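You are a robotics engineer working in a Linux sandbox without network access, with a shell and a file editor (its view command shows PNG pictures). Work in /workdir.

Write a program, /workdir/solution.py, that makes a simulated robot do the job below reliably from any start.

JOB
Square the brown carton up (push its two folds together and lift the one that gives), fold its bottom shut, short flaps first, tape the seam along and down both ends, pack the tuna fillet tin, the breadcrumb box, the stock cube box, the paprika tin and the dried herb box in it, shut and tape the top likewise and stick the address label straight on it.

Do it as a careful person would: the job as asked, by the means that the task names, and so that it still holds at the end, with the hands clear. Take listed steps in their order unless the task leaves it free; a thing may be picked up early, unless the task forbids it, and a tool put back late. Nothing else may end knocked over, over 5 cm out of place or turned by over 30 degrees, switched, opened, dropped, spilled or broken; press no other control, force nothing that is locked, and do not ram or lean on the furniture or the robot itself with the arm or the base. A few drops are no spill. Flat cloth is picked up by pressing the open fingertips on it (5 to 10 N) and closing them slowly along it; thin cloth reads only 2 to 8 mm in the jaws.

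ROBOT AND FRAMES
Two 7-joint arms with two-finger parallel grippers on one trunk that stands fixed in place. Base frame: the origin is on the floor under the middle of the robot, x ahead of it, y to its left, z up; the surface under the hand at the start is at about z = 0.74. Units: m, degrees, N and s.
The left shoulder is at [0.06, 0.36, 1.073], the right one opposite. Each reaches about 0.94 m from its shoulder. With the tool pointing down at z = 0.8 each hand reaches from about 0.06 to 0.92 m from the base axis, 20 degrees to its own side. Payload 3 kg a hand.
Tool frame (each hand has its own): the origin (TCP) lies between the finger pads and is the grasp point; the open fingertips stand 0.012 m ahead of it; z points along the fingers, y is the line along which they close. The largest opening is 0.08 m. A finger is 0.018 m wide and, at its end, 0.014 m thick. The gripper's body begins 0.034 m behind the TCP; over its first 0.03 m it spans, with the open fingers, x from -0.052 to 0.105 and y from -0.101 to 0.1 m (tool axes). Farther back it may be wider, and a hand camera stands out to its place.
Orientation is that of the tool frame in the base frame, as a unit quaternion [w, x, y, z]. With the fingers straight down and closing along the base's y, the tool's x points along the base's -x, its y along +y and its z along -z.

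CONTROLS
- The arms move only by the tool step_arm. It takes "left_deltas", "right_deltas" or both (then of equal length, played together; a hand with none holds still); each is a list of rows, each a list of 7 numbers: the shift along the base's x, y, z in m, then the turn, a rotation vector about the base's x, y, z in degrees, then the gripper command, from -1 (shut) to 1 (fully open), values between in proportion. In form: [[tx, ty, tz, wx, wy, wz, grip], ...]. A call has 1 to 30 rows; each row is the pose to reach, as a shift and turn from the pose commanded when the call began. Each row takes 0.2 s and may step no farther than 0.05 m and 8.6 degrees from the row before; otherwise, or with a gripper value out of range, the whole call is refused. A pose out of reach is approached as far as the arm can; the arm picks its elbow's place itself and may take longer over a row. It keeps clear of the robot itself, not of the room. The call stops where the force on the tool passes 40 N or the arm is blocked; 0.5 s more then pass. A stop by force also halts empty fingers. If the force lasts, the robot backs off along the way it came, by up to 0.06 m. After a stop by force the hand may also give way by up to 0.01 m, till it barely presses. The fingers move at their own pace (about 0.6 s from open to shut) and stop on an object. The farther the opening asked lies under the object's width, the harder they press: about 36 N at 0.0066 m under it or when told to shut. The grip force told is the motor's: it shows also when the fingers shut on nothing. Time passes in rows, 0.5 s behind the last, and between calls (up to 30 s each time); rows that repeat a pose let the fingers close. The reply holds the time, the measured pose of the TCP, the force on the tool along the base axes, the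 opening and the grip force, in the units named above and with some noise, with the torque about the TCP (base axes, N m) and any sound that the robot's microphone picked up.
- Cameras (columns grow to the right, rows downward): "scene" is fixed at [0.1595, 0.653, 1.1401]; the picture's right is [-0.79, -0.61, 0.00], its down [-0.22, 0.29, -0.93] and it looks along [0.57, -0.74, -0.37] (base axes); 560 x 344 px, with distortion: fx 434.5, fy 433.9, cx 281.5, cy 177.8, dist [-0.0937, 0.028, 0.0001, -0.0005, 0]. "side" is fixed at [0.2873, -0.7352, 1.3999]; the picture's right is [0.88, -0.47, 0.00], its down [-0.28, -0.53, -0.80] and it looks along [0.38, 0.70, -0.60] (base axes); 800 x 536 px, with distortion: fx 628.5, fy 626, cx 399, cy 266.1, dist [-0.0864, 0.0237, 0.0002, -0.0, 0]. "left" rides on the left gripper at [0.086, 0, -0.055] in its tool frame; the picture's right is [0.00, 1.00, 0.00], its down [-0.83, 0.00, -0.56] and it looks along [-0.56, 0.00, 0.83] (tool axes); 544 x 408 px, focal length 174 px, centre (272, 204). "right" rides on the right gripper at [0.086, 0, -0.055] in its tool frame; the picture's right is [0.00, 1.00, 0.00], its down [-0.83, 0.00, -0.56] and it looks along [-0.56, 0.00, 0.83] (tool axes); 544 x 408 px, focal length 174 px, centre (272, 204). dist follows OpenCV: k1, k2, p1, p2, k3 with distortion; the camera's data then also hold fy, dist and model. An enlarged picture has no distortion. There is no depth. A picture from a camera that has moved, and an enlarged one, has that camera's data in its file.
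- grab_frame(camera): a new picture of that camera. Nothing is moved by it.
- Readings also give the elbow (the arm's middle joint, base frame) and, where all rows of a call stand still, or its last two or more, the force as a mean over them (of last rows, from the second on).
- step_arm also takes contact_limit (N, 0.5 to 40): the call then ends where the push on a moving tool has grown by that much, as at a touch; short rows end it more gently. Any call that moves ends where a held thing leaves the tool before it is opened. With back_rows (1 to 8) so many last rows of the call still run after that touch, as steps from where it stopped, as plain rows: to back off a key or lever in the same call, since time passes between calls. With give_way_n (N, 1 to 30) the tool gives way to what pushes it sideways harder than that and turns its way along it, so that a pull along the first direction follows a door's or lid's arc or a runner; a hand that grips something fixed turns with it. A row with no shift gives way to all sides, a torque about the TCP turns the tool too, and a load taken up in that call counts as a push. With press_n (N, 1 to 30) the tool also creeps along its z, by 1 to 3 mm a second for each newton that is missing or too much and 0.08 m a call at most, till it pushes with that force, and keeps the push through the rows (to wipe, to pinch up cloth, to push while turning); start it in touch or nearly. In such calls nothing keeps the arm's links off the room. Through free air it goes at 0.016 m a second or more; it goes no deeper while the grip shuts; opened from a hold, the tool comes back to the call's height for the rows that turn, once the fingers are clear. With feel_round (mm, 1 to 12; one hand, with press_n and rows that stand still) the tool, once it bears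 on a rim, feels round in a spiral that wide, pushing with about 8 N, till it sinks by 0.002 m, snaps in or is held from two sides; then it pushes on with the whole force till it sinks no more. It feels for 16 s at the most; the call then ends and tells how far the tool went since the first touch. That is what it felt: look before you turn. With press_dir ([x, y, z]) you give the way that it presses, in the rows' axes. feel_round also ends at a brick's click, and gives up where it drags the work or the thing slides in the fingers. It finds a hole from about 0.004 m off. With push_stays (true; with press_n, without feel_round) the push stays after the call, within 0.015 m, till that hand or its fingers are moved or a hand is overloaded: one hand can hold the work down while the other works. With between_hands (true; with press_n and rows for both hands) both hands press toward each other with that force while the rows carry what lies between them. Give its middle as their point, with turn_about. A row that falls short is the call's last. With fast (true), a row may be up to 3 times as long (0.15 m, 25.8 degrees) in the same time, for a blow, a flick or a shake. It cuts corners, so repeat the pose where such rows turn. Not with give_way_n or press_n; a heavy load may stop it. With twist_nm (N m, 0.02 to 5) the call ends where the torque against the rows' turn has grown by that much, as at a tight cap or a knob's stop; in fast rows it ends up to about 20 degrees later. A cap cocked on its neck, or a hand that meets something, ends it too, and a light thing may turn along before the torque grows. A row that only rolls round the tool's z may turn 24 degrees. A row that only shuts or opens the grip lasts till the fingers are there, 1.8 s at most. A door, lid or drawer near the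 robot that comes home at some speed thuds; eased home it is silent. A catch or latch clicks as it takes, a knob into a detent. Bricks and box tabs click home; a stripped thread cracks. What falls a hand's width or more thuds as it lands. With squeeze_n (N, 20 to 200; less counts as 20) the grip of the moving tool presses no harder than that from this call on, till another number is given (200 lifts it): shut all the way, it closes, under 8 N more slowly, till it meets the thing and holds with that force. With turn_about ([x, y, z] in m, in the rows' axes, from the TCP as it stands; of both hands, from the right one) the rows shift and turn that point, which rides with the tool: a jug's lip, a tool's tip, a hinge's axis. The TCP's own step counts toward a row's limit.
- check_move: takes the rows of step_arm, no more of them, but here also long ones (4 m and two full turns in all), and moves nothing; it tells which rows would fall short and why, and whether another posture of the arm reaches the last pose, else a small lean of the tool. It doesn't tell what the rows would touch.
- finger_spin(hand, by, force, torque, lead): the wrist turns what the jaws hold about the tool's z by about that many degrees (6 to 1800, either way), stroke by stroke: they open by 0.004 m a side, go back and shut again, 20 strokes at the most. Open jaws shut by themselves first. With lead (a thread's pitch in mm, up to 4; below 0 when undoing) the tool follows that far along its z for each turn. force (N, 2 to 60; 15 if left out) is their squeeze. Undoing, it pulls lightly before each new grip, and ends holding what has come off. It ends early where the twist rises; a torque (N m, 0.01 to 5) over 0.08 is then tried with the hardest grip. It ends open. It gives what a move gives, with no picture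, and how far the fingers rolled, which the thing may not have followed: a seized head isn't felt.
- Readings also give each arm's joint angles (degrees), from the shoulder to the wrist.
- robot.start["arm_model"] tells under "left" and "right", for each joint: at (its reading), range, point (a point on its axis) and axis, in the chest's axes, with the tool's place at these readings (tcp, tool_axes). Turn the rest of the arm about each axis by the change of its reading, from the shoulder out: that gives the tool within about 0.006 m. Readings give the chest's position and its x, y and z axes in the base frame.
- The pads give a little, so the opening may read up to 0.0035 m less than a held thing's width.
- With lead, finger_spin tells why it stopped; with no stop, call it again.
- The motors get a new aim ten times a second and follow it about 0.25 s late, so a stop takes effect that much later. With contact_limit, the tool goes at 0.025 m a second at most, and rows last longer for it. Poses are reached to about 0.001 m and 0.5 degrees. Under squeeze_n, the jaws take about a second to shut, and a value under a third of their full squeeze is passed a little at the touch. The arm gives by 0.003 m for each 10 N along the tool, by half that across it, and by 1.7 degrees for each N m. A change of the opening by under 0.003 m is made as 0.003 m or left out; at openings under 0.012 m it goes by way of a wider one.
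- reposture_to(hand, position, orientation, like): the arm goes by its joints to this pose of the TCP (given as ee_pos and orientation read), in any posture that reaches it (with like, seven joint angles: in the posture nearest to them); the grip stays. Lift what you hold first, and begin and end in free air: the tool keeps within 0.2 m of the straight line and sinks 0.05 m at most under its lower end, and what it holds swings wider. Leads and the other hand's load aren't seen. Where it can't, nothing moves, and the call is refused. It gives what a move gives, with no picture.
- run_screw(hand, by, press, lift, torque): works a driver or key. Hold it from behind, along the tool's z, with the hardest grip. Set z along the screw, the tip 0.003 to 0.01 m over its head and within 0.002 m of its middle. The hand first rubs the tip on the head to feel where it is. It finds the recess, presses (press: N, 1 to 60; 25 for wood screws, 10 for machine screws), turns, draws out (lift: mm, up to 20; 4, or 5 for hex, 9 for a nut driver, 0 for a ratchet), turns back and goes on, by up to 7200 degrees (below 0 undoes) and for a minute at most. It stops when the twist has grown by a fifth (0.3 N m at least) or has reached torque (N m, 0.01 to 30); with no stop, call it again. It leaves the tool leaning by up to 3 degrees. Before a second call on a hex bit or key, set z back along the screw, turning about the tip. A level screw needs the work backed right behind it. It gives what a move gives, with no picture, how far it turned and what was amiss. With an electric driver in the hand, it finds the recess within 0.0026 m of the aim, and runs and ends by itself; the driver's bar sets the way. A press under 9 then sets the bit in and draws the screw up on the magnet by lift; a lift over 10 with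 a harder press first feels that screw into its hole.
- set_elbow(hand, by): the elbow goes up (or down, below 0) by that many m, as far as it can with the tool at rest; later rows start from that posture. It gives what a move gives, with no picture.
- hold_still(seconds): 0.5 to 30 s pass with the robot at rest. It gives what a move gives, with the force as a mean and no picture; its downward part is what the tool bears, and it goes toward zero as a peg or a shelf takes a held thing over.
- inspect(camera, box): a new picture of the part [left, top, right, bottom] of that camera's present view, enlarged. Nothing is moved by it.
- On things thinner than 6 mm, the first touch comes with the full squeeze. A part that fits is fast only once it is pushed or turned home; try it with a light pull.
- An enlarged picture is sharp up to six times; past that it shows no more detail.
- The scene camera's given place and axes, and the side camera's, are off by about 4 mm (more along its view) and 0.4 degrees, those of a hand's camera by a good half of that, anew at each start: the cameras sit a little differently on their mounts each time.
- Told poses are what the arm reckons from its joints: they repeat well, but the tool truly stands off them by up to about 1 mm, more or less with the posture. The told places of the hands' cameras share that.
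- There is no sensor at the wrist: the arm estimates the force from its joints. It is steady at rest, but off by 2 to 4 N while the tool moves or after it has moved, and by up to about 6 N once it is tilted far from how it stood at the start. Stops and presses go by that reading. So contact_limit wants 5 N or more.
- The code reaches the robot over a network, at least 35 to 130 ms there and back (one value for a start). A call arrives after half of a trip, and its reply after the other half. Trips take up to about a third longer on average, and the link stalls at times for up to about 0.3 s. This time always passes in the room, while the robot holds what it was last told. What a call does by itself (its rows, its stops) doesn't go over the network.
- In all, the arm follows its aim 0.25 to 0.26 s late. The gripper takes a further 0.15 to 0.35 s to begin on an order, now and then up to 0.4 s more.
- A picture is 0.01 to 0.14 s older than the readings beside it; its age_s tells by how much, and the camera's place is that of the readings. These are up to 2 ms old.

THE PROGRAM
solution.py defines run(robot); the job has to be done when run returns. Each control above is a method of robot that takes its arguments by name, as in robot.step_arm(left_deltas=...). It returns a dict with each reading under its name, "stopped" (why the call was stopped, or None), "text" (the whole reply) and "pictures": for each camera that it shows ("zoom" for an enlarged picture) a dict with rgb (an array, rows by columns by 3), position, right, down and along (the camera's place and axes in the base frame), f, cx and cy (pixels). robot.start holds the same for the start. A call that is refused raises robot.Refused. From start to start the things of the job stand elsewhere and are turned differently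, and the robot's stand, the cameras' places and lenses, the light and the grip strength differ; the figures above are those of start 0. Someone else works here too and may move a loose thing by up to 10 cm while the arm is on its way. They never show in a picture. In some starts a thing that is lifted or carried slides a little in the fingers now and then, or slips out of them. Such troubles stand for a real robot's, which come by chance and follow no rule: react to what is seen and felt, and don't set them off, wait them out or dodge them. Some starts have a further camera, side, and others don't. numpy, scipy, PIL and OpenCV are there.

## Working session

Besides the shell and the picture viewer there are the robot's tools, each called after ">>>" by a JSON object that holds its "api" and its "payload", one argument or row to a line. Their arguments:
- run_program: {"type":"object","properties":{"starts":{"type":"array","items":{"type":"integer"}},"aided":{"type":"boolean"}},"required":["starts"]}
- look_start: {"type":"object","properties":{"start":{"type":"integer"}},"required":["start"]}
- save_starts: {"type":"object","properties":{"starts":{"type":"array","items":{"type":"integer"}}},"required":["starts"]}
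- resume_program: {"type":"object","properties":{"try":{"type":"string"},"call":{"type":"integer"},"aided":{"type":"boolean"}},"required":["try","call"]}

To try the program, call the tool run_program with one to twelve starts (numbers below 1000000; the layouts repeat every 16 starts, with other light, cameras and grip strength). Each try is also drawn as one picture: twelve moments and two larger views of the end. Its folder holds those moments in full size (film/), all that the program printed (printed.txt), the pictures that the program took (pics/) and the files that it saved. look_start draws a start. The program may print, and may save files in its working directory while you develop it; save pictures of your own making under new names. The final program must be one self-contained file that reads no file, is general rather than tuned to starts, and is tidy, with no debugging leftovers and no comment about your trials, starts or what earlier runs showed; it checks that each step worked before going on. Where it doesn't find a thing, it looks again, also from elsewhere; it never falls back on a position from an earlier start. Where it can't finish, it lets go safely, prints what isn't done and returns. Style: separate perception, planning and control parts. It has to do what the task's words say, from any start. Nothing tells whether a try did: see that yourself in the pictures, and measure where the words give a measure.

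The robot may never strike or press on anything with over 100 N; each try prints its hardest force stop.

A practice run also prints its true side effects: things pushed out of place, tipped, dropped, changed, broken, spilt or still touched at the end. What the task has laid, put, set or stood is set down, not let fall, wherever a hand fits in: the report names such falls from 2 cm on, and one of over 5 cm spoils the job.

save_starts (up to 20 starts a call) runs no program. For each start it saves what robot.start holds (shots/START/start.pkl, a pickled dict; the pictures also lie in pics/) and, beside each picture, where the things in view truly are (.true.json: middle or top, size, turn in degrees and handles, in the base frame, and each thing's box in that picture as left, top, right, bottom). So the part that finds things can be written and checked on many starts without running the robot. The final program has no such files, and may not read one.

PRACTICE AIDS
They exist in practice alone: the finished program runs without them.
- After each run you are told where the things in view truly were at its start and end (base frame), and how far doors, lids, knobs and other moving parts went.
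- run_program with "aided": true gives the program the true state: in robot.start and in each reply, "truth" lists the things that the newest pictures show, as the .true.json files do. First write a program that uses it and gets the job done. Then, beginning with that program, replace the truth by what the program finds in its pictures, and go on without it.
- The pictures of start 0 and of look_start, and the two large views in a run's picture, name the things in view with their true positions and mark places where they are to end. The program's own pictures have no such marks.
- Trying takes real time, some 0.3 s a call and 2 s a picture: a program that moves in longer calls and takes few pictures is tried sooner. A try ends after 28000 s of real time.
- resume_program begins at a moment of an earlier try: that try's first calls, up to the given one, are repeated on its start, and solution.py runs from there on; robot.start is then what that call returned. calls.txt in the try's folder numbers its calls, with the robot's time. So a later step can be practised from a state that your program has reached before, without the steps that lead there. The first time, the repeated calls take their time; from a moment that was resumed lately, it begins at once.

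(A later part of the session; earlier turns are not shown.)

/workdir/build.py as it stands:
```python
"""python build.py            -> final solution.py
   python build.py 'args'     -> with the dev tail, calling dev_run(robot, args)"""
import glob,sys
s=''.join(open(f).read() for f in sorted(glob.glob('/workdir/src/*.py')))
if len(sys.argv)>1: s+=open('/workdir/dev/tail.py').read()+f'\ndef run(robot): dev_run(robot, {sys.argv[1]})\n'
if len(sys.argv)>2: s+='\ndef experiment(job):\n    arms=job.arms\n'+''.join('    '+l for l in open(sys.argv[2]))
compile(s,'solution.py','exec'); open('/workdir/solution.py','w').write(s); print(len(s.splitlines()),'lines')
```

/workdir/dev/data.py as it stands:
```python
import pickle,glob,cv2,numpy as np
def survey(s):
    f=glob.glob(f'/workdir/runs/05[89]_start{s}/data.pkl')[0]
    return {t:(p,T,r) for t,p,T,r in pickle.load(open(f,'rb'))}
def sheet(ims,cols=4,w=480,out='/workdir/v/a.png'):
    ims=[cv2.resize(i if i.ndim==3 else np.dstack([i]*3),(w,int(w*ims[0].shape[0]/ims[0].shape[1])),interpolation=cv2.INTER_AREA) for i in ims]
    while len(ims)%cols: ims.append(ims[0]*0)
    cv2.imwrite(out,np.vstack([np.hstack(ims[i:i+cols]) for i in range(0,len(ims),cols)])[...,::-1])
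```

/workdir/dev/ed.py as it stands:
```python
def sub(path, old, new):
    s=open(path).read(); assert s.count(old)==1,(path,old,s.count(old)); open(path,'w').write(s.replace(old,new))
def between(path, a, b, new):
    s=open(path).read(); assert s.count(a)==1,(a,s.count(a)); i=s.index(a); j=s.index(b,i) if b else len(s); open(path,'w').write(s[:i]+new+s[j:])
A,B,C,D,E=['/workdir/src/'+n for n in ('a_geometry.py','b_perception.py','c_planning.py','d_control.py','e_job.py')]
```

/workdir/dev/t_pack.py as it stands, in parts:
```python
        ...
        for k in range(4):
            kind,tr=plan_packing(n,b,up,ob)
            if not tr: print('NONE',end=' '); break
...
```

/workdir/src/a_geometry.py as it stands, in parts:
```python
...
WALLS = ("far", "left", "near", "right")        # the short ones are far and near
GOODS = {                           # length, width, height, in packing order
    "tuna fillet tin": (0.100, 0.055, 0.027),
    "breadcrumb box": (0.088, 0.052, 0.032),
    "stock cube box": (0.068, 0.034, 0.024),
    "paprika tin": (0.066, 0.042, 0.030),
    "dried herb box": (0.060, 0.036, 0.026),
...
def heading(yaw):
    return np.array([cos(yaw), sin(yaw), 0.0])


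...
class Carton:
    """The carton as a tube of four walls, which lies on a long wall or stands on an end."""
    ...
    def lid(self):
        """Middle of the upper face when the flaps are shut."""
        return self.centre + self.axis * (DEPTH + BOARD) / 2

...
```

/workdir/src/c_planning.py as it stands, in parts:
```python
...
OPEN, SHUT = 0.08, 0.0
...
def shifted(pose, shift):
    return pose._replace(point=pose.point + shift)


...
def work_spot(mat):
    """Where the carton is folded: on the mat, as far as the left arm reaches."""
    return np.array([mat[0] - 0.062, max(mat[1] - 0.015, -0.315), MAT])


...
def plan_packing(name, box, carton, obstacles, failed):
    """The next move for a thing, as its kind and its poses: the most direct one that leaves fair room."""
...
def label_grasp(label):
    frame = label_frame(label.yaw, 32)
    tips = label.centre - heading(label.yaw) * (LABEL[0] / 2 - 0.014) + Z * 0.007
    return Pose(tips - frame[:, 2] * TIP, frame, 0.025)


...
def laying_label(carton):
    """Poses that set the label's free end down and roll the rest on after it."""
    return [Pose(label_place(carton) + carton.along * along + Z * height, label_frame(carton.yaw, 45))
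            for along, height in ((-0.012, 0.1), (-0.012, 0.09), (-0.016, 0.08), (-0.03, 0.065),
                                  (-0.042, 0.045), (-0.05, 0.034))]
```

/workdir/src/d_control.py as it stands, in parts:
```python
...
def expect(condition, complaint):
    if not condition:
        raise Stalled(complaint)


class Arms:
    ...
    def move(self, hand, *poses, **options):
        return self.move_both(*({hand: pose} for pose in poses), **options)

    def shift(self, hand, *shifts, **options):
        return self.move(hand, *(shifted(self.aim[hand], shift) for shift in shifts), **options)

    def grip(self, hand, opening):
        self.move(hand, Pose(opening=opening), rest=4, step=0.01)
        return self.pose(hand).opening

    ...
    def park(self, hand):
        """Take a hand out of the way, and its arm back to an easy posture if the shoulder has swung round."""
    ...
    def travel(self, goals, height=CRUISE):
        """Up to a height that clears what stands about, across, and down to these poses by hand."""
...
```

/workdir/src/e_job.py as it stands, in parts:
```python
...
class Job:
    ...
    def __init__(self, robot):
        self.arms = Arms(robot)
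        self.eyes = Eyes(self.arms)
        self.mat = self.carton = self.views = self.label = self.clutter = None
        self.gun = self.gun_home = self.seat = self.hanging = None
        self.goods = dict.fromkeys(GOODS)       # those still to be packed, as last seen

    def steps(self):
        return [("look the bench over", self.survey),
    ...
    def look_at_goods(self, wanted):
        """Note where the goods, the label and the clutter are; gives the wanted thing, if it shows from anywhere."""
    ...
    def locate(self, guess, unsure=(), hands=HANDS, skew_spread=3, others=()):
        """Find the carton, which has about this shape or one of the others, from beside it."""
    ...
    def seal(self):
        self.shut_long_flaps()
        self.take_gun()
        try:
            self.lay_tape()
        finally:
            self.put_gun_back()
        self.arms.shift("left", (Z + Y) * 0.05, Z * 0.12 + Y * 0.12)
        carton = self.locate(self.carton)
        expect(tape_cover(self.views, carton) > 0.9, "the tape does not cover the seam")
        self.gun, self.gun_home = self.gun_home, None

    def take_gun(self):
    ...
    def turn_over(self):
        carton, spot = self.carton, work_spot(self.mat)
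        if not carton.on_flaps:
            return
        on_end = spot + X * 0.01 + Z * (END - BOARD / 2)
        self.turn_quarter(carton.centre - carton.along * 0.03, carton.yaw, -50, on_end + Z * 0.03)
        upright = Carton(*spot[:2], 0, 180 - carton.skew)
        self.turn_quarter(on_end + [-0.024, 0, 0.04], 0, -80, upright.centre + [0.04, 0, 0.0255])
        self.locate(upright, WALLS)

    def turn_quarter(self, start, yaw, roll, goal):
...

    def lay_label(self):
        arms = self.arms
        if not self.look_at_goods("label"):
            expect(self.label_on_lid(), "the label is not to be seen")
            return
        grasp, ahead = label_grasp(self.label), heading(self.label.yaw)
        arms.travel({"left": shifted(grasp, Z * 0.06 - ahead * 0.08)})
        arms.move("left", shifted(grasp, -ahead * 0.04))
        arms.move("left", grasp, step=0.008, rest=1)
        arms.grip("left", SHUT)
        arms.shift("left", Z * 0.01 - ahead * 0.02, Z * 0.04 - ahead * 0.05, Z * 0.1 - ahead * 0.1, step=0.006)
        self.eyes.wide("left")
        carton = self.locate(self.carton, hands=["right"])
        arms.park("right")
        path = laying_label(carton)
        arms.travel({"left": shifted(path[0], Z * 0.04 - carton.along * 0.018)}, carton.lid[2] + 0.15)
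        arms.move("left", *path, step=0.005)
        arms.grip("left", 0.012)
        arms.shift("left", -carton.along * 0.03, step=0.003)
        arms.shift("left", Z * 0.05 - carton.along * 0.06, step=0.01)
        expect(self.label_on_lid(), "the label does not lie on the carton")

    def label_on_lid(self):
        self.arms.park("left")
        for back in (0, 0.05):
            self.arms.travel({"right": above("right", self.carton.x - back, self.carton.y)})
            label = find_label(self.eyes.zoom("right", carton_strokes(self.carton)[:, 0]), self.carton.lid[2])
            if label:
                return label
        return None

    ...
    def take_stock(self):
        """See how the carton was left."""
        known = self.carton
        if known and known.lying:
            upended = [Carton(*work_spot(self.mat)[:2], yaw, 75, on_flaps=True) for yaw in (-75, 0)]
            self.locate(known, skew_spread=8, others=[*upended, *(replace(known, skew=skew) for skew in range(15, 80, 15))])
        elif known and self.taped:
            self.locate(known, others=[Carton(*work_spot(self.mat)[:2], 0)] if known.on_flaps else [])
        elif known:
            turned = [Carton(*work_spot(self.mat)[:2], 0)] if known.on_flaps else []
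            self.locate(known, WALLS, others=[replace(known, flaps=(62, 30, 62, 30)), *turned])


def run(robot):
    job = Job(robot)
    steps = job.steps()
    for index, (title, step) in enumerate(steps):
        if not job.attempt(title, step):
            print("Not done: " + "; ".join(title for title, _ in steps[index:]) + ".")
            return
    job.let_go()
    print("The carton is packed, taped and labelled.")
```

View /workdir/v/a.png

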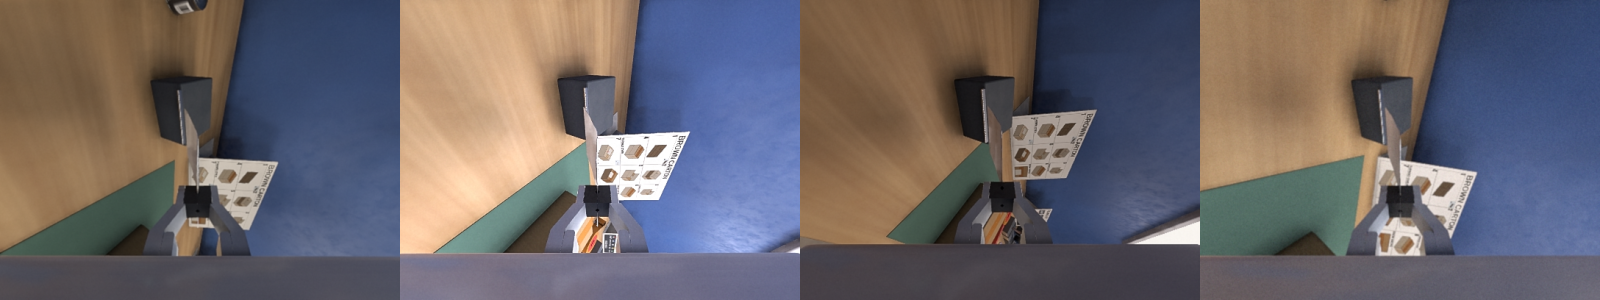

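```bash
cd /workdir && cat > /tmp/e.py <<'EOF'
exec(open('/workdir/dev/ed.py').read())
between(E,'    def lay_label(self):','    def label_on_lid(self):','''    def lay_label(self):
        if self.label is None and self.label_on_lid():
            return
        arms, carton = self.arms, self.carton
        arms.park("right")
        expect(self.look_at_goods("label"), "the label is not to be seen")
        grasp, ahead, path = label_grasp(self.label), heading(self.label.yaw), laying_label(carton)
        arms.travel({"left": shifted(grasp, Z * 0.06 - ahead * 0.08)})
        arms.move("left", shifted(grasp, -ahead * 0.04))
        arms.move("left", grasp, step=0.008, rest=1)
        arms.grip("left", SHUT)
        self.label = None
        arms.shift("left", Z * 0.01 - ahead * 0.02, Z * 0.04 - ahead * 0.05, Z * 0.1 - ahead * 0.1, step=0.006)
        arms.travel({"left": shifted(path[0], Z * 0.04 - carton.along * 0.018)}, carton.lid[2] + 0.15)
        arms.move("left", *path, step=0.005)
        arms.grip("left", 0.012)
        arms.shift("left", -carton.along * 0.03, step=0.003)
        arms.shift("left", Z * 0.05 - carton.along * 0.06, step=0.01)
        expect(self.label_on_lid(), "the label does not lie on the carton")

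''')
sub(E,'''        self.gun, self.gun_home = self.gun_home, None
''','''        self.gun, self.gun_home, self.taped = self.gun_home, None, True
''')
sub(E,'''        self.locate(upright, WALLS)
''','''        self.carton, self.taped = upright, False
        self.locate(upright, WALLS)
''')
sub(E,'''        self.goods = dict.fromkeys(GOODS)       # those still to be packed, as last seen
''','''        self.goods = dict.fromkeys(GOODS)       # those still to be packed, as last seen
        self.taped = False                      # whether the upper flaps are
''')
between(E,'        elif known and self.taped:','def run(robot):','''        elif known and self.taped:
            self.locate(known, others=[Carton(*work_spot(self.mat)[:2], 0)] if known.on_flaps else [])
        elif known:
            self.locate(known, WALLS, others=[replace(known, flaps=(62, 30, 62, 30))])


''')
sub('/workdir/dev/t_pack.py','plan_packing(n,b,up,ob)','plan_packing(n,b,up,ob,[])')
EOF
python /tmp/e.py; cd dev; python t_pack.py; cd ..; cat dev/moved.py; python dev/moved.py 079_start6 079_start12 079_start2 079_start4 | cut -c1-200 | head -60
```

```text
0 tuna 11r m4 | brea drag12l L12>0.69,0.46 12l m5 (2s)| stoc 9r m8 | papr 11r m8 | drie relay8l L0>0.56,0.28 11l m8 (3s)| 
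1 tuna 11r m4 | brea drag12l L0>0.65,0.39 12r m5 (2s)| stoc 9r m8 | papr 12r m8 | drie relay7l L18>0.56,0.21 11r m8 (3s)| 
2 tuna 11r m4 | brea drag12l L12>0.64,0.43 12r m5 (2s)| stoc relay9l L0>0.56,0.40 9r m8 (2s)| papr relay12l L0>0.56,0.40 12r m8 (3s)| drie 11r m8 | 
3 tuna 11r m4 | brea relay12l L0>0.66,0.42 12r m5 (2s)| stoc 9r m8 | papr 11r m8 | drie drag8r L24>0.86,0.17 relay8r L18>0.56,0.24 12r m8 (4s)| 
4 tuna drag11l L0>0.57,0.40 11r m4 (3s)| brea relay12l L0>0.56,0.40 12r m5 (2s)| stoc 9r m8 | papr 12r m8 | drie 7r m8 | 
5 tuna 9r m10 | brea drag12l L12>0.64,0.45 12r m5 (2s)| stoc 9r m8 | papr 5r m8 | drie relay7r L18>0.56,0.28 11r m8 (3s)| 
6 tuna 11r m4 | brea relay9l L0>0.56,0.42 9r m5 (2s)| stoc 9r m8 | papr drag12r L12>0.79,0.21 relay12r L0>0.56,0.40 12r m8 (8s)| drie relay11l L0>0.56,0.28 11r m8 (3s)| 
7 tuna 11r m4 | brea 12r m5 | stoc 9r m8 | papr 12r m8 | drie drag10l L24>0.72,0.30 11r m8 (5s)| 
8 tuna 11r m10 | brea 9l m5 | stoc 9r m8 | papr 11r m8 | drie relay11l L0>0.56,0.28 11l m8 (2s)| 
9 tuna 11r m4 | brea drag12l L0>0.69,0.40 12r m5 (2s)| stoc relay9l L0>0.56,0.40 9r m8 (2s)| papr 7r m8 | drie relay11l L0>0.56,0.28 11r m8 (3s)| 
10 tuna 11r m4 | brea relay9l L0>0.56,0.42 9r m5 (1s)| stoc 9r m8 | papr 12r m8 | drie relay7l L18>0.56,0.24 11r m8 (2s)| 
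11 tuna 11r m4 | brea drag9l L24>0.80,0.45 relay9l L0>0.66,0.42 9r m5 (2s)| stoc 9r m8 | papr relay12l L0>0.56,0.30 12r m8 (4s)| drie drag7l L24>0.73,0.32 10r m8 (2s)| 
12 tuna 11r m4 | brea relay11r L18>0.56,0.39 12r m5 (3s)| stoc drag1l L12>0.80,0.47 drag9l L0>0.73,0.43 relay9l L0>0.56,0.39 9r m8 (5s)| papr relay12l L0>0.56,0.30 12r m8 (5s)| drie drag10l L24>0.69,0.32 relay11l L0>0.56,0.30 11r m8 (5s)| 
13 tuna 11r m4 | brea 12r m5 | stoc relay9l L0>0.56,0.36 9r m8 (3s)| papr 12r m8 | drie relay11l L0>0.56,0.21 11r m8 (3s)| 
14 tuna 11r m4 | brea 12r m5 | stoc drag7l L36>0.55,0.33 9r m8 (2s)| papr 8r m8 | drie drag7l L24>0.71,0.33 9r m8 (2s)| 
15 tuna 11r m4 | brea drag9l L0>0.68,0.42 relay9l L0>0.56,0.40 11r m5 (4s)| stoc 9r m8 | papr relay12l L0>0.56,0.28 12r m8 (4s)| drie relay7l L18>0.56,0.24 11r m8 (2s)| 
import pickle,sys
for r in sys.argv[1:]:
    last={}
    for d in pickle.load(open(f'/workdir/runs/{r}/data.pkl','rb')):
        for k,v in d['truth'].items():
            if ('gun' in k or 'tin' in k or 'box' in k or 'label' in k) and 'centre' in v:
                c=v['centre']
                if k not in last or sum(abs(a-b) for a,b in zip(c,last[k]))>0.004:
                    if k in last or 'gun' in k: print(r,d['call'],d['who'][-1:],k,last.get(k),'->',c,v.get('yaw'),v.get('tilt'))
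                    last[k]=c
079_start6 8 ['search'] red tape gun None -> [0.739, -0.618, 0.769] 4.0 0
079_start6 110 ['look_at_seat'] red tape gun [0.739, -0.618, 0.769] -> [0.812, -0.337, 1.085] -2.0 90
079_start6 121 ['look_at_seat'] red tape gun [0.812, -0.337, 1.085] -> [0.801, -0.306, 1.053] 4.0 90
079_start6 162 ['look_at_seat'] red tape gun [0.801, -0.306, 1.053] -> [0.632, -0.458, 1.147] 6.0 0
079_start6 207 ['search'] red tape gun [0.632, -0.458, 1.147] -> [0.739, -0.614, 0.769] 6.0 0
079_start6 222 ['shows_inside'] tuna fillet tin [0.569, 0.104, 0.753] -> [0.688, -0.29, 0.763] -180.0 0
079_start6 238 ['search'] breadcrumb box [0.697, 0.166, 0.756] -> [0.567, 0.149, 0.756] 0.0 0
079_start6 253 ['shows_inside'] breadcrumb box [0.567, 0.149, 0.756] -> [0.584, -0.291, 0.765] -179.0 0
079_start6 271 ['shows_inside'] stock cube box [0.537, -0.009, 0.752] -> [0.638, -0.342, 0.759] 0.0 3
079_start6 284 ['search'] paprika tin [0.761, -0.068, 0.757] -> [0.734, -0.069, 0.757] -179.0 4
079_start6 299 ['search'] paprika tin [0.734, -0.069, 0.757] -> [0.565, 0.119, 0.755] 180.0 0
079_start6 313 ['shows_inside'] paprika tin [0.565, 0.119, 0.755] -> [0.64, -0.3, 0.794] -89.0 9
079_start6 329 ['search'] dried herb box [0.68, 0.047, 0.753] -> [0.567, -0.002, 0.753] -180.0 0
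079_start6 343 ['shows_inside'] dried herb box [0.567, -0.002, 0.753] -> [0.637, -0.24, 0.759] -179.0 0
079_start6 355 ['locate'] tuna fillet tin [0.688, -0.29, 0.763] -> [0.681, -0.289, 0.763] -179.0 0
079_start6 355 ['locate'] breadcrumb box [0.584, -0.291, 0.765] -> [0.576, -0.291, 0.765] -179.0 0
079_start6 355 ['locate'] stock cube box [0.638, -0.342, 0.759] -> [0.632, -0.341, 0.759] 1.0 3
079_start6 355 ['locate'] paprika tin [0.64, -0.3, 0.794] -> [0.634, -0.3, 0.794] -89.0 9
079_start6 355 ['locate'] dried herb box [0.637, -0.24, 0.759] -> [0.629, -0.24, 0.758] -179.0 0
079_start6 365 ['locate'] tuna fillet tin [0.681, -0.289, 0.763] -> [0.688, -0.289, 0.763] -180.0 0
079_start6 365 ['locate'] breadcrumb box [0.576, -0.291, 0.765] -> [0.582, -0.29, 0.765] -179.0 0
079_start6 365 ['locate'] stock cube box [0.632, -0.341, 0.759] -> [0.638, -0.341, 0.759] 0.0 3
079_start6 365 ['locate'] paprika tin [0.634, -0.3, 0.794] -> [0.641, -0.299, 0.794] -90.0 9
079_start6 365 ['locate'] dried herb box [0.629, -0.24, 0.758] -> [0.636, -0.239, 0.758] -179.0 0
079_start6 395 ['look_at_seat'] red tape gun [0.739, -0.614, 0.769] -> [0.814, -0.319, 1.012] 0.0 90
079_start6 406 ['look_at_seat'] dried herb box [0.636, -0.239, 0.758] -> [0.635, -0.242, 0.758] -178.0 0
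079_start6 406 ['look_at_seat'] red tape gun [0.814, -0.319, 1.012] -> [0.804, -0.289, 0.979] 4.0 90
079_start6 447 ['look_at_seat'] paprika tin [0.641, -0.299, 0.794] -> [0.642, -0.302, 0.794] -89.0 8
079_start6 447 ['look_at_seat'] red tape gun [0.804, -0.289, 0.979] -> [0.631, -0.44, 1.075] 8.0 0
079_start6 454 ['locate'] paprika tin [0.642, -0.302, 0.794] -> [0.64, -0.299, 0.794] -89.0 8
079_start6 454 ['locate'] dried herb box [0.635, -0.242, 0.758] -> [0.634, -0.239, 0.758] -178.0 0
079_start6 464 ['search'] red tape gun [0.631, -0.44, 1.075] -> [0.74, -0.61, 0.769] 8.0 0
079_start6 470 ['stick_label'] address label [0.83, 0.069, 0.815] -> [0.721, 0.046, 0.891] -78.0 45
079_start6 488 ['stick_label'] breadcrumb box [0.582, -0.29, 0.765] -> [0.577, -0.291, 0.765] -178.0 0
079_start6 488 ['stick_label'] paprika tin [0.64, -0.299, 0.794] -> [0.637, -0.3, 0.794] -88.0 8
079_start6 488 ['stick_label'] address label [0.721, 0.046, 0.891] -> [0.633, -0.261, 0.837] -88.0 0
079_start12 8 ['search'] red tape gun None -> [0.757, -0.666, 0.769] 17.0 0
079_start12 116 ['look_at_seat'] red tape gun [0.757, -0.666, 0.769] -> [0.812, -0.355, 1.085] 3.0 90
079_start12 126 ['look_at_seat'] red tape gun [0.812, -0.355, 1.085] -> [0.802, -0.323, 1.054] 0.0 90
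079_start12 167 ['look_at_seat'] red tape gun [0.802, -0.323, 1.054] -> [0.628, -0.472, 1.148] 18.0 1
079_start12 212 ['search'] red tape gun [0.628, -0.472, 1.148] -> [0.756, -0.666, 0.769] 18.0 0
079_start12 222 ['shows_inside'] tuna fillet tin [0.596, 0.073, 0.753] -> [0.61, 0.079, 0.753] -74.0 0
079_start12 245 ['shows_inside'] tuna fillet tin [0.61, 0.079, 0.753] -> [0.691, -0.317, 0.763] 0.0 0
079_start12 261 ['search'] breadcrumb box [0.712, 0.04, 0.756] -> [0.564, 0.063, 0.756] -180.0 0
079_start12 276 ['shows_inside'] breadcrumb box [0.564, 0.063, 0.756] -> [0.583, -0.317, 0.765] 0.0 0
079_start12 287 ['search'] stock cube box [0.845, 0.116, 0.752] -> [0.801, 0.14, 0.752] 122.0 0
079_start12 295 ['search'] stock cube box [0.801, 0.14, 0.752] -> [0.73, 0.101, 0.752] 122.0 0
079_start12 308 ['search'] stock cube box [0.73, 0.101, 0.752] -> [0.562, 0.062, 0.752] 180.0 0
079_start12 322 ['shows_inside'] stock cube box [0.562, 0.062, 0.752] -> [0.637, -0.367, 0.757] 180.0 0
079_start12 338 ['locate'] paprika tin [0.572, -0.064, 0.755] -> [0.577, -0.063, 0.755] 26.0 0
079_start12 356 ['search'] paprika tin [0.577, -0.063, 0.755] -> [0.565, -0.027, 0.755] 0.0 0
079_start12 370 ['shows_inside'] paprika tin [0.565, -0.027, 0.755] -> [0.641, -0.326, 0.794] 91.0 9
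079_start12 382 ['search'] dried herb box [0.734, -0.083, 0.753] -> [0.72, -0.07, 0.753] -178.0 0
079_start12 390 ['search'] dried herb box [0.72, -0.07, 0.753] -> [0.706, -0.055, 0.753] -180.0 0
079_start12 403 ['search'] dried herb box [0.706, -0.055, 0.753] -> [0.566, -0.028, 0.753] -180.0 0
079_start12 417 ['shows_inside'] dried herb box [0.566, -0.028, 0.753] -> [0.638, -0.265, 0.759] -180.0 0
079_start12 429 ['locate'] tuna fillet tin [0.691, -0.317, 0.763] -> [0.684, -0.316, 0.763] 1.0 0
079_start12 429 ['locate'] breadcrumb box [0.583, -0.317, 0.765] -> [0.576, -0.317, 0.765] 1.0 0
079_start12 429 ['locate'] stock cube box [0.637, -0.367, 0.757] -> [0.631, -0.367, 0.757] -180.0 0
079_start12 429 ['locate'] paprika tin [0.641, -0.326, 0.794] -> [0.635, -0.325, 0.794] 91.0 9Exception ignored on flushing sys.stdout:
BrokenPipeError: [Errno 32] Broken pipe
```

```bash
cd /workdir && python build.py 'first=0,last=99'; python -m pyflakes solution.py 2>/dev/null | head
```

```text
1990 lines
```

>>> {"api": "run_program", "payload": {
  "starts": [0,7,8,9,10,13],
  "aided": true
}}

```text
start 0: the program ran to its end; ended at 1002 s after 478 calls; force stops 0; side effects: none; picture: runs/080_start0/film.png
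truly, at the start (base frame, m): brown carton middle [0.739, -0.123, 0.744], turned -105.0 degrees; tuna fillet tin middle [0.571, 0.208, 0.753], turned 135.0 degrees; brown carton inside top [0.701, -0.113, 0.82], turned -105.0 degrees; breadcrumb box middle [0.733, 0.211, 0.756], turned 93.0 degrees; stock cube box middle [0.557, 0.097, 0.752], turned -92.0 degrees; paprika tin middle [0.637, 0.083, 0.755], turned -93.0 degrees; dried herb box middle [0.75, 0.07, 0.753], turned -89.0 degrees; address label middle [0.843, 0.168, 0.815], turned -107.0 degrees; brown carton back bottom flap middle [0.621, -0.247, 0.753], turned to 0.0 degrees (shut 90.0, open 0.0); brown carton right bottom flap middle [0.616, -0.282, 0.746], turned to -0.0 degrees (shut 90.0, open 0.0); brown carton front bottom flap middle [0.658, -0.102, 0.744], turned to 0.0 degrees (shut 90.0, open 0.0); slim hot pepper tuna can middle [0.605, 0.363, 0.768], turned -65.0 degrees; brown carton left bottom flap middle [0.671, -0.069, 0.75], turned to 0.0 degrees (shut 90.0, open 0.0); brown carton back wall middle [0.702, -0.268, 0.753], turned to 178.0 degrees (shut 90.0, open 0.0); brown carton right wall middle [0.693, -0.302, 0.746], turned to 2.0 degrees (shut 90.0, open 0.0); slim sweet corn tuna can middle [0.605, 0.445, 0.768], turned -125.0 degrees
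truly, at the end (base frame, m): brown carton middle [0.638, -0.118, 0.789], turned 0.0 degrees; tuna fillet tin middle [0.691, -0.196, 0.763], turned -180.0 degrees; brown carton inside top [0.638, -0.195, 0.75], turned 0.0 degrees; breadcrumb box middle [0.589, -0.196, 0.766], turned 180.0 degrees; stock cube box middle [0.639, -0.247, 0.757], turned 180.0 degrees; paprika tin middle [0.646, -0.206, 0.793], turned -90.0 degrees; dried herb box middle [0.64, -0.146, 0.758], turned -1.0 degrees; address label middle [0.636, -0.166, 0.837], turned -90.0 degrees; stepped side middle [0.735, 0.61, 0.835], turned 0.0 degrees; stepped side middle [0.735, 0.565, 0.835], turned 0.0 degrees; header sign middle [0.735, 0.52, 0.778], turned -180.0 degrees; red plug middle [0.576, -0.675, 0.746], turned -90.0 degrees; video lamp middle [0.815, -0.735, 0.842], turned -90.0 degrees; red tape gun middle [0.739, -0.531, 0.769], turned 1.0 degrees; panel rest middle [0.735, 0.565, 0.75], turned -90.0 degrees; slim sweet corn tuna can middle [0.605, 0.445, 0.768], turned -125.0 degrees
truly, parts that move: brown carton back bottom flap turns from 90 (shut) to 0 (open) degrees: 0 at the start, -88 to 90.3 on the way, 90 at the end; brown carton right bottom flap turns from 90 (shut) to 0 (open) degrees: -0 at the start, -0 to 119.8 on the way, 89.7 at the end; brown carton front bottom flap turns from 90 (shut) to 0 (open) degrees: 0 at the start, -89.2 to 90.3 on the way, 90 at the end; brown carton left bottom flap turns from 90 (shut) to 0 (open) degrees: 0 at the start, 0 to 121.1 on the way, 89.7 at the end; brown carton back wall turns from 90 (shut) to 0 (open) degrees: 178 at the start, 45 to 178 on the way, 89.7 at the end; brown carton right wall turns from 90 (shut) to 0 (open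) degrees: 2 at the start, 2 to 135 on the way, 90.3 at the end; brown carton right top flap turns from 90 (shut) to 0 (open) degrees: -0 at the start, -0 to 120.4 on the way, 89.8 at the end; brown carton back top flap turns from 90 (shut) to 0 (open) degrees: 0 at the start, -164.3 to 90.3 on the way, 89.9 at the end
[478] FINISHED 478

start 7: the program ran to its end; ended at 981 s after 453 calls; force stops 0; side effects: none; picture: runs/080_start7/film.png
truly, at the start (base frame, m): brown carton middle [0.701, -0.222, 0.744], turned -92.0 degrees; tuna fillet tin middle [0.568, 0.157, 0.753], turned -89.0 degrees; brown carton inside top [0.661, -0.22, 0.82], turned -92.0 degrees; breadcrumb box middle [0.674, 0.133, 0.756], turned -71.0 degrees; stock cube box middle [0.582, 0.056, 0.752], turned -86.0 degrees; paprika tin middle [0.662, 0.029, 0.755], turned -92.0 degrees; dried herb box middle [0.76, -0.009, 0.753], turned -92.0 degrees; address label middle [0.853, 0.043, 0.815], turned -111.0 degrees; brown carton back bottom flap middle [0.612, -0.368, 0.753], turned to 0.0 degrees (shut 90.0, open 0.0); brown carton right bottom flap middle [0.614, -0.404, 0.746], turned to -0.0 degrees (shut 90.0, open 0.0); brown carton front bottom flap middle [0.617, -0.219, 0.744], turned to 0.0 degrees (shut 90.0, open 0.0); brown carton back wall middle [0.695, -0.371, 0.753], turned to 178.0 degrees (shut 90.0, open 0.0); slim hot pepper tuna can middle [0.605, 0.263, 0.768], turned -65.0 degrees; brown carton right wall middle [0.694, -0.407, 0.746], turned to 2.0 degrees (shut 90.0, open 0.0); brown carton left bottom flap middle [0.622, -0.184, 0.75], turned to 0.0 degrees (shut 90.0, open 0.0); slim sweet corn tuna can middle [0.688, 0.263,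 0.768], turned -65.0 degrees
truly, at the end (base frame, m): brown carton middle [0.635, -0.218, 0.789], turned 0.0 degrees; tuna fillet tin middle [0.687, -0.297, 0.763], turned 180.0 degrees; brown carton inside top [0.635, -0.295, 0.75], turned 0.0 degrees; breadcrumb box middle [0.576, -0.297, 0.765], turned 0.0 degrees; stock cube box middle [0.633, -0.348, 0.757], turned -180.0 degrees; paprika tin middle [0.637, -0.305, 0.794], turned -90.0 degrees; dried herb box middle [0.632, -0.245, 0.758], turned -179.0 degrees; address label middle [0.636, -0.265, 0.837], turned -90.0 degrees; stepped side middle [0.735, 0.51, 0.835], turned 0.0 degrees; stepped side middle [0.735, 0.465, 0.835], turned 0.0 degrees; red tape gun middle [0.774, -0.634, 0.769], turned 5.0 degrees; red plug middle [0.576, -0.775, 0.746], turned -90.0 degrees; header sign middle [0.735, 0.42, 0.778], turned -180.0 degrees; brown carton back top flap middle [0.632, -0.334, 0.835], turned to 90.0 degrees (shut 90.0, open 0.0); panel rest middle [0.735, 0.465, 0.75], turned -90.0 degrees; brown carton back wall middle [0.632, -0.372, 0.789], turned to 88.8 degrees (shut 90.0, open 0.0)
truly, parts that move: brown carton back bottom flap turns from 90 (shut) to 0 (open) degrees: 0 at the start, -87.2 to 90.3 on the way, 90 at the end; brown carton right bottom flap turns from 90 (shut) to 0 (open) degrees: -0 at the start, -0 to 120.2 on the way, 89.7 at the end; brown carton front bottom flap turns from 90 (shut) to 0 (open) degrees: 0 at the start, -88.6 to 90.3 on the way, 90 at the end; brown carton back wall turns from 90 (shut) to 0 (open) degrees: 178 at the start, 45 to 178 on the way, 88.8 at the end; brown carton right wall turns from 90 (shut) to 0 (open) degrees: 2 at the start, 2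 to 135 on the way, 91.2 at the end; brown carton left bottom flap turns from 90 (shut) to 0 (open) degrees: 0 at the start, 0 to 119.1 on the way, 89.7 at the end; brown carton left wall turns from 90 (shut) to 0 (open) degrees: 2 at the start, 2 to 91.3 on the way, 91.2 at the end; brown carton right top flap turns from 90 (shut) to 0 (open) degrees: -0 at the start, -0 to 119.1 on the way, 89.9 at the end
[453] FINISHED 453

start 8: the program ran to its end; ended at 926 s after 442 calls; force stops 0; side effects: none; picture: runs/080_start8/film.png
truly, at the start (base frame, m): brown carton middle [0.636, -0.11, 0.744], turned -80.0 degrees; tuna fillet tin middle [0.563, 0.253, 0.753], turned -81.0 degrees; brown carton inside top [0.597, -0.117, 0.82], turned -80.0 degrees; breadcrumb box middle [0.673, 0.251, 0.756], turned 54.0 degrees; stock cube box middle [0.57, 0.125, 0.752], turned -85.0 degrees; paprika tin middle [0.658, 0.085, 0.755], turned -112.0 degrees; dried herb box middle [0.812, 0.249, 0.753], turned 90.0 degrees; address label middle [0.833, 0.127, 0.815], turned -109.0 degrees; brown carton front bottom flap middle [0.553, -0.124, 0.744], turned to 0.0 degrees (shut 90.0, open 0.0); brown carton left bottom flap middle [0.551, -0.089, 0.75], turned to 0.0 degrees (shut 90.0, open 0.0); brown carton back bottom flap middle [0.578, -0.272, 0.753], turned to 0.0 degrees (shut 90.0, open 0.0); brown carton left wall middle [0.63, -0.076, 0.75], turned to 2.0 degrees (shut 90.0, open 0.0); brown carton back wall middle [0.661, -0.258, 0.753], turned to 178.0 degrees (shut 90.0, open 0.0); brown carton right bottom flap middle [0.588, -0.306, 0.746], turned to -0.0 degrees (shut 90.0, open 0.0); slim hot pepper tuna can middle [0.605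, 0.363, 0.768], turned -65.0 degrees; slim sweet corn tuna can middle [0.688, 0.363, 0.768], turned -65.0 degrees
truly, at the end (base frame, m): brown carton middle [0.631, -0.111, 0.789], turned 1.0 degrees; tuna fillet tin middle [0.681, -0.187, 0.763], turned -179.0 degrees; brown carton inside top [0.632, -0.188, 0.75], turned 1.0 degrees; breadcrumb box middle [0.574, -0.188, 0.765], turned -179.0 degrees; stock cube box middle [0.629, -0.24, 0.757], turned -179.0 degrees; paprika tin middle [0.635, -0.198, 0.794], turned -89.0 degrees; dried herb box middle [0.628, -0.136, 0.758], turned -179.0 degrees; address label middle [0.632, -0.157, 0.837], turned -89.0 degrees; stepped side middle [0.735, 0.61, 0.835], turned 0.0 degrees; stepped side middle [0.735, 0.565, 0.835], turned 0.0 degrees; header sign middle [0.735, 0.52, 0.778], turned -180.0 degrees; red plug middle [0.576, -0.675, 0.746], turned -90.0 degrees; video lamp middle [0.815, -0.735, 0.842], turned -90.0 degrees; panel rest middle [0.735, 0.565, 0.75], turned -90.0 degrees; slim sweet corn tuna can middle [0.605, 0.445, 0.768], turned -125.0 degrees; slim sweet pepper tuna can middle [0.688, 0.445, 0.768], turned -45.0 degrees
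truly, parts that move: brown carton front bottom flap turns from 90 (shut) to 0 (open) degrees: 0 at the start, -89.3 to 90.3 on the way, 90 at the end; brown carton left bottom flap turns from 90 (shut) to 0 (open) degrees: 0 at the start, 0 to 117.9 on the way, 89.7 at the end; brown carton back bottom flap turns from 90 (shut) to 0 (open) degrees: 0 at the start, -87.1 to 90.3 on the way, 90 at the end; brown carton left wall turns from 90 (shut) to 0 (open) degrees: 2 at the start, 2 to 91.4 on the way, 91.3 at the end; brown carton back wall turns from 90 (shut) to 0 (open) degrees: 178 at the start, 45 to 178 on the way, 88.7 at the end; brown carton right bottom flap turns from 90 (shut) to 0 (open) degrees: -0 at the start, -0 to 121.3 on the way, 89.7 at the end; brown carton right wall turns from 90 (shut) to 0 (open) degrees: 2 at the start, 2 to 135 on the way, 91.3 at the end; brown carton back top flap turns from 90 (shut) to 0 (open) degrees: 0 at the start, -161.8 to 90.3 on the way, 90 at the end
[442] FINISHED 442

start 9: the program ran to its end; ended at 983 s after 466 calls; force stops 0; side effects: none; picture: runs/080_start9/film.png
truly, at the start (base frame, m): brown carton middle [0.653, -0.238, 0.744], turned -65.0 degrees; tuna fillet tin middle [0.6, 0.126, 0.753], turned -72.0 degrees; brown carton inside top [0.617, -0.254, 0.82], turned -65.0 degrees; breadcrumb box middle [0.714, 0.103, 0.756], turned -109.0 degrees; stock cube box middle [0.562, 0.006, 0.752], turned 157.0 degrees; paprika tin middle [0.642, -0.015, 0.755], turned -99.0 degrees; dried herb box middle [0.723, -0.014, 0.753], turned 32.0 degrees; address label middle [0.858, 0.052, 0.815], turned -102.0 degrees; slim hot pepper tuna can middle [0.605, 0.263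, 0.768], turned -65.0 degrees; slim sweet corn tuna can middle [0.688, 0.263, 0.768], turned -65.0 degrees; slim sweet corn tuna can middle [0.605, 0.345, 0.768], turned -125.0 degrees; slim sweet pepper tuna can middle [0.771, 0.263, 0.768], turned -125.0 degrees; slim sweet pepper tuna can middle [0.688, 0.345, 0.768], turned -45.0 degrees; slim hot pepper tuna can middle [0.771, 0.345, 0.768], turned -45.0 degrees; brown carton back bottom flap middle [0.639, -0.409, 0.753], turned to 0.0 degrees (shut 90.0, open 0.0); brown carton front bottom flap middle [0.577, -0.273, 0.744], turned to 0.0 degrees (shut 90.0, open 0.0)
truly, at the end (base frame, m): brown carton middle [0.632, -0.215, 0.789], turned 1.0 degrees; tuna fillet tin middle [0.689, -0.291, 0.763], turned -178.0 degrees; brown carton inside top [0.634, -0.291, 0.75], turned 1.0 degrees; breadcrumb box middle [0.578, -0.294, 0.765], turned 2.0 degrees; stock cube box middle [0.635, -0.343, 0.757], turned -178.0 degrees; paprika tin middle [0.639, -0.303, 0.794], turned -88.0 degrees; dried herb box middle [0.632, -0.24, 0.758], turned 2.0 degrees; address label middle [0.635, -0.263, 0.837], turned -89.0 degrees; stepped side middle [0.735, 0.51, 0.835], turned 0.0 degrees; stepped side middle [0.735, 0.465, 0.835], turned 0.0 degrees; red tape gun middle [0.777, -0.609, 0.769], turned 12.0 degrees; red plug middle [0.576, -0.775, 0.746], turned -90.0 degrees; header sign middle [0.735, 0.42, 0.778], turned -180.0 degrees; panel rest middle [0.735, 0.465, 0.75], turned -90.0 degrees; brown carton back top flap middle [0.636, -0.33, 0.835], turned to 90.0 degrees (shut 90.0, open 0.0); brown carton back wall middle [0.636, -0.368, 0.789], turned to 90.3 degrees (shut 90.0, open 0.0)
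truly, parts that move: brown carton back bottom flap turns from 90 (shut) to 0 (open) degrees: 0 at the start, -87.7 to 90.3 on the way, 90 at the end; brown carton front bottom flap turns from 90 (shut) to 0 (open) degrees: 0 at the start, -88.2 to 90.3 on the way, 90 at the end; brown carton left bottom flap turns from 90 (shut) to 0 (open) degrees: 0 at the start, 0 to 119.3 on the way, 89.7 at the end; brown carton left wall turns from 90 (shut) to 0 (open) degrees: 2 at the start, 2 to 89.8 on the way, 89.7 at the end; brown carton back wall turns from 90 (shut) to 0 (open) degrees: 178 at the start, 45 to 178 on the way, 90.3 at the end; brown carton right bottom flap turns from 90 (shut) to 0 (open) degrees: -0 at the start, -0 to 120.3 on the way, 89.7 at the end; brown carton left top flap turns from 90 (shut) to 0 (open) degrees: 0 at the start, 0 to 118.7 on the way, 90 at the end; brown carton right wall turns from 90 (shut) to 0 (open) degrees: 2 at the start, 2 to 135 on the way, 89.7 at the end
[466] FINISHED 466

start 10: the program ran to its end; ended at 948 s after 458 calls; force stops 0; side effects: none; picture: runs/080_start10/film.png
truly, at the start (base frame, m): brown carton middle [0.698, -0.211, 0.744], turned -55.0 degrees; tuna fillet tin middle [0.602, 0.142, 0.753], turned 106.0 degrees; brown carton inside top [0.666, -0.233, 0.82], turned -55.0 degrees; breadcrumb box middle [0.802, 0.146, 0.756], turned 141.0 degrees; stock cube box middle [0.558, 0.019, 0.752], turned -132.0 degrees; paprika tin middle [0.643, 0.001, 0.755], turned -112.0 degrees; dried herb box middle [0.756, -0.004, 0.753], turned -99.0 degrees; address label middle [0.864, 0.004, 0.815], turned -104.0 degrees; brown carton left bottom flap middle [0.612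, -0.228, 0.75], turned to 0.0 degrees (shut 90.0, open 0.0); brown carton front bottom flap middle [0.63, -0.259, 0.744], turned to 0.1 degrees (shut 90.0, open 0.0); brown carton left wall middle [0.678, -0.182, 0.75], turned to 2.0 degrees (shut 90.0, open 0.0); slim hot pepper tuna can middle [0.605, 0.263, 0.768], turned -65.0 degrees; brown carton back bottom flap middle [0.716, -0.381, 0.753], turned to 0.0 degrees (shut 90.0, open 0.0); brown carton right bottom flap middle [0.74, -0.408, 0.746], turned to -0.0 degrees (shut 90.0, open 0.0); slim sweet corn tuna can middle [0.688, 0.263, 0.768], turned -65.0 degrees; brown carton back wall middle [0.785, -0.333, 0.753], turned to 178.0 degrees (shut 90.0, open 0.0)
truly, at the end (base frame, m): brown carton middle [0.642, -0.215, 0.789], turned 1.0 degrees; tuna fillet tin middle [0.696, -0.292, 0.763], turned 1.0 degrees; brown carton inside top [0.644, -0.292, 0.75], turned 1.0 degrees; breadcrumb box middle [0.593, -0.293, 0.766], turned 0.0 degrees; stock cube box middle [0.642, -0.342, 0.759], turned -179.0 degrees; paprika tin middle [0.646, -0.303, 0.793], turned -90.0 degrees; dried herb box middle [0.642, -0.241, 0.758], turned -179.0 degrees; address label middle [0.64, -0.263, 0.837], turned -89.0 degrees; stepped side middle [0.735, 0.51, 0.835], turned 0.0 degrees; red tape gun middle [0.764, -0.622, 0.769], turned 4.0 degrees; stepped side middle [0.735, 0.465, 0.835], turned 0.0 degrees; header sign middle [0.735, 0.42, 0.778], turned -180.0 degrees; red plug middle [0.576, -0.775, 0.746], turned -90.0 degrees; panel rest middle [0.735, 0.465, 0.75], turned -90.0 degrees; brown carton back top flap middle [0.639, -0.331, 0.835], turned to 90.1 degrees (shut 90.0, open 0.0); brown carton back wall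 middle [0.639, -0.369, 0.789], turned to 88.0 degrees (shut 90.0, open 0.0)
truly, parts that move: brown carton left bottom flap turns from 90 (shut) to 0 (open) degrees: 0 at the start, 0 to 119.6 on the way, 89.7 at the end; brown carton front bottom flap turns from 90 (shut) to 0 (open) degrees: 0.1 at the start, -89.3 to 90.3 on the way, 90 at the end; brown carton left wall turns from 90 (shut) to 0 (open) degrees: 2 at the start, 2 to 135 on the way, 92 at the end; brown carton back bottom flap turns from 90 (shut) to 0 (open) degrees: 0 at the start, -86.9 to 90.3 on the way, 90 at the end; brown carton right bottom flap turns from 90 (shut) to 0 (open) degrees: -0 at the start, -0 to 119.3 on the way, 89.7 at the end; brown carton back wall turns from 90 (shut) to 0 (open) degrees: 178 at the start, 45 to 178 on the way, 88 at the end; brown carton left top flap turns from 90 (shut) to 0 (open) degrees: 0 at the start, 0 to 118.7 on the way, 89.9 at the end; brown carton front top flap turns from 90 (shut) to 0 (open) degrees: 0 at the start, -160.1 to 90.3 on the way, 90.3 at the end
[458] FINISHED 458

start 13: the program ran to its end; ended at 1209 s after 575 calls; force stops 0; side effects: none; picture: runs/080_start13/film.png
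truly, at the start (base frame, m): brown carton middle [0.752, -0.209, 0.744], turned -93.0 degrees; tuna fillet tin middle [0.575, 0.111, 0.753], turned -83.0 degrees; brown carton inside top [0.713, -0.207, 0.82], turned -93.0 degrees; breadcrumb box middle [0.672, 0.137, 0.756], turned -65.0 degrees; stock cube box middle [0.71, 0.022, 0.752], turned -50.0 degrees; paprika tin middle [0.608, -0.023, 0.755], turned 4.0 degrees; dried herb box middle [0.78, 0.153, 0.753], turned -176.0 degrees; address label middle [0.84, 0.001, 0.815], turned -101.0 degrees; slim hot pepper tuna can middle [0.605, 0.263, 0.768], turned -65.0 degrees; slim sweet corn tuna can middle [0.688, 0.263, 0.768], turned -65.0 degrees; slim sweet corn tuna can middle [0.605, 0.345, 0.768], turned -125.0 degrees; brown carton back bottom flap middle [0.661, -0.355, 0.753], turned to 0.0 degrees (shut 90.0, open 0.0); brown carton front bottom flap middle [0.669, -0.205, 0.744], turned to 0.0 degrees (shut 90.0, open 0.0); brown carton left bottom flap middle [0.674, -0.17, 0.75], turned to 0.0 degrees (shut 90.0, open 0.0); slim sweet pepper tuna can middle [0.688, 0.345, 0.768], turned -45.0 degrees; slim sweet pepper tuna can middle [0.771, 0.263, 0.768], turned -125.0 degrees
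truly, at the end (base frame, m): brown carton middle [0.635, -0.217, 0.789], turned 1.0 degrees; tuna fillet tin middle [0.688, -0.295, 0.763], turned -179.0 degrees; brown carton inside top [0.637, -0.294, 0.75], turned 1.0 degrees; breadcrumb box middle [0.58, -0.297, 0.765], turned 1.0 degrees; stock cube box middle [0.634, -0.345, 0.759], turned 2.0 degrees; paprika tin middle [0.641, -0.306, 0.794], turned 91.0 degrees; dried herb box middle [0.634, -0.242, 0.758], turned -178.0 degrees; address label middle [0.634, -0.264, 0.837], turned -89.0 degrees; stepped side middle [0.735, 0.51, 0.835], turned 0.0 degrees; stepped side middle [0.735, 0.465, 0.835], turned 0.0 degrees; red tape gun middle [0.776, -0.636, 0.769], turned 9.0 degrees; red plug middle [0.575, -0.775, 0.746], turned -90.0 degrees; header sign middle [0.735, 0.42, 0.778], turned -180.0 degrees; brown carton back top flap middle [0.632, -0.333, 0.835], turned to 89.8 degrees (shut 90.0, open 0.0); panel rest middle [0.735, 0.465, 0.75], turned -90.0 degrees; brown carton back wall middle [0.633, -0.371, 0.789], turned to 87.8 degrees (shut 90.0, open 0.0)
truly, parts that move: brown carton back bottom flap turns from 90 (shut) to 0 (open) degrees: 0 at the start, -87.3 to 90.3 on the way, 90 at the end; brown carton front bottom flap turns from 90 (shut) to 0 (open) degrees: 0 at the start, -89.3 to 90.3 on the way, 90 at the end; brown carton left bottom flap turns from 90 (shut) to 0 (open) degrees: 0 at the start, 0 to 119.5 on the way, 89.7 at the end; brown carton right bottom flap turns from 90 (shut) to 0 (open) degrees: -0 at the start, -0 to 119.8 on the way, 89.7 at the end; brown carton back wall turns from 90 (shut) to 0 (open) degrees: 178 at the start, 45.7 to 178 on the way, 87.8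 at the end; brown carton left wall turns from 90 (shut) to 0 (open) degrees: 2 at the start, 2 to 92.4 on the way, 92.2 at the end; brown carton right wall turns from 90 (shut) to 0 (open) degrees: 2 at the start, 2 to 134.3 on the way, 92.2 at the end; brown carton back top flap turns from 90 (shut) to 0 (open) degrees: 0 at the start, -160.2 to 90.3 on the way, 89.8 at the end
[256] Trying again: stopped in row 5 (right hand): the held thing left the tool; the commanded pose is now the measured one.
[365] Trying again: stopped in row 5 (right hand): the held thing left the tool; the commanded pose is now the measured one.
[575] FINISHED 575
```

```bash
cd /workdir; cp -r src src_bak_080; cat dev/ends.py; python dev/ends.py 080_start0 080_start7 080_start8 080_start9 080_start10 080_start13
```

```text
import pickle,sys
exec(open('/workdir/dev/data.py').read())
ims=[]
for r in sys.argv[1:]:
    D=pickle.load(open(f'/workdir/runs/{r}/data.pkl','rb'))
    row=[d['picture']['rgb'] for d in D if d['who']==['endcheck']][-4:]+[d['picture']['rgb'] for d in D if d['who'][-1:]==['stick_label']][-1:]
    ims+=[np.clip(255*(im/255.)**0.7,0,255).astype(np.uint8) for im in row]+[np.zeros_like(D[0]['picture']['rgb'])]*(5-len(row))
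sheet(ims,5,300)
```

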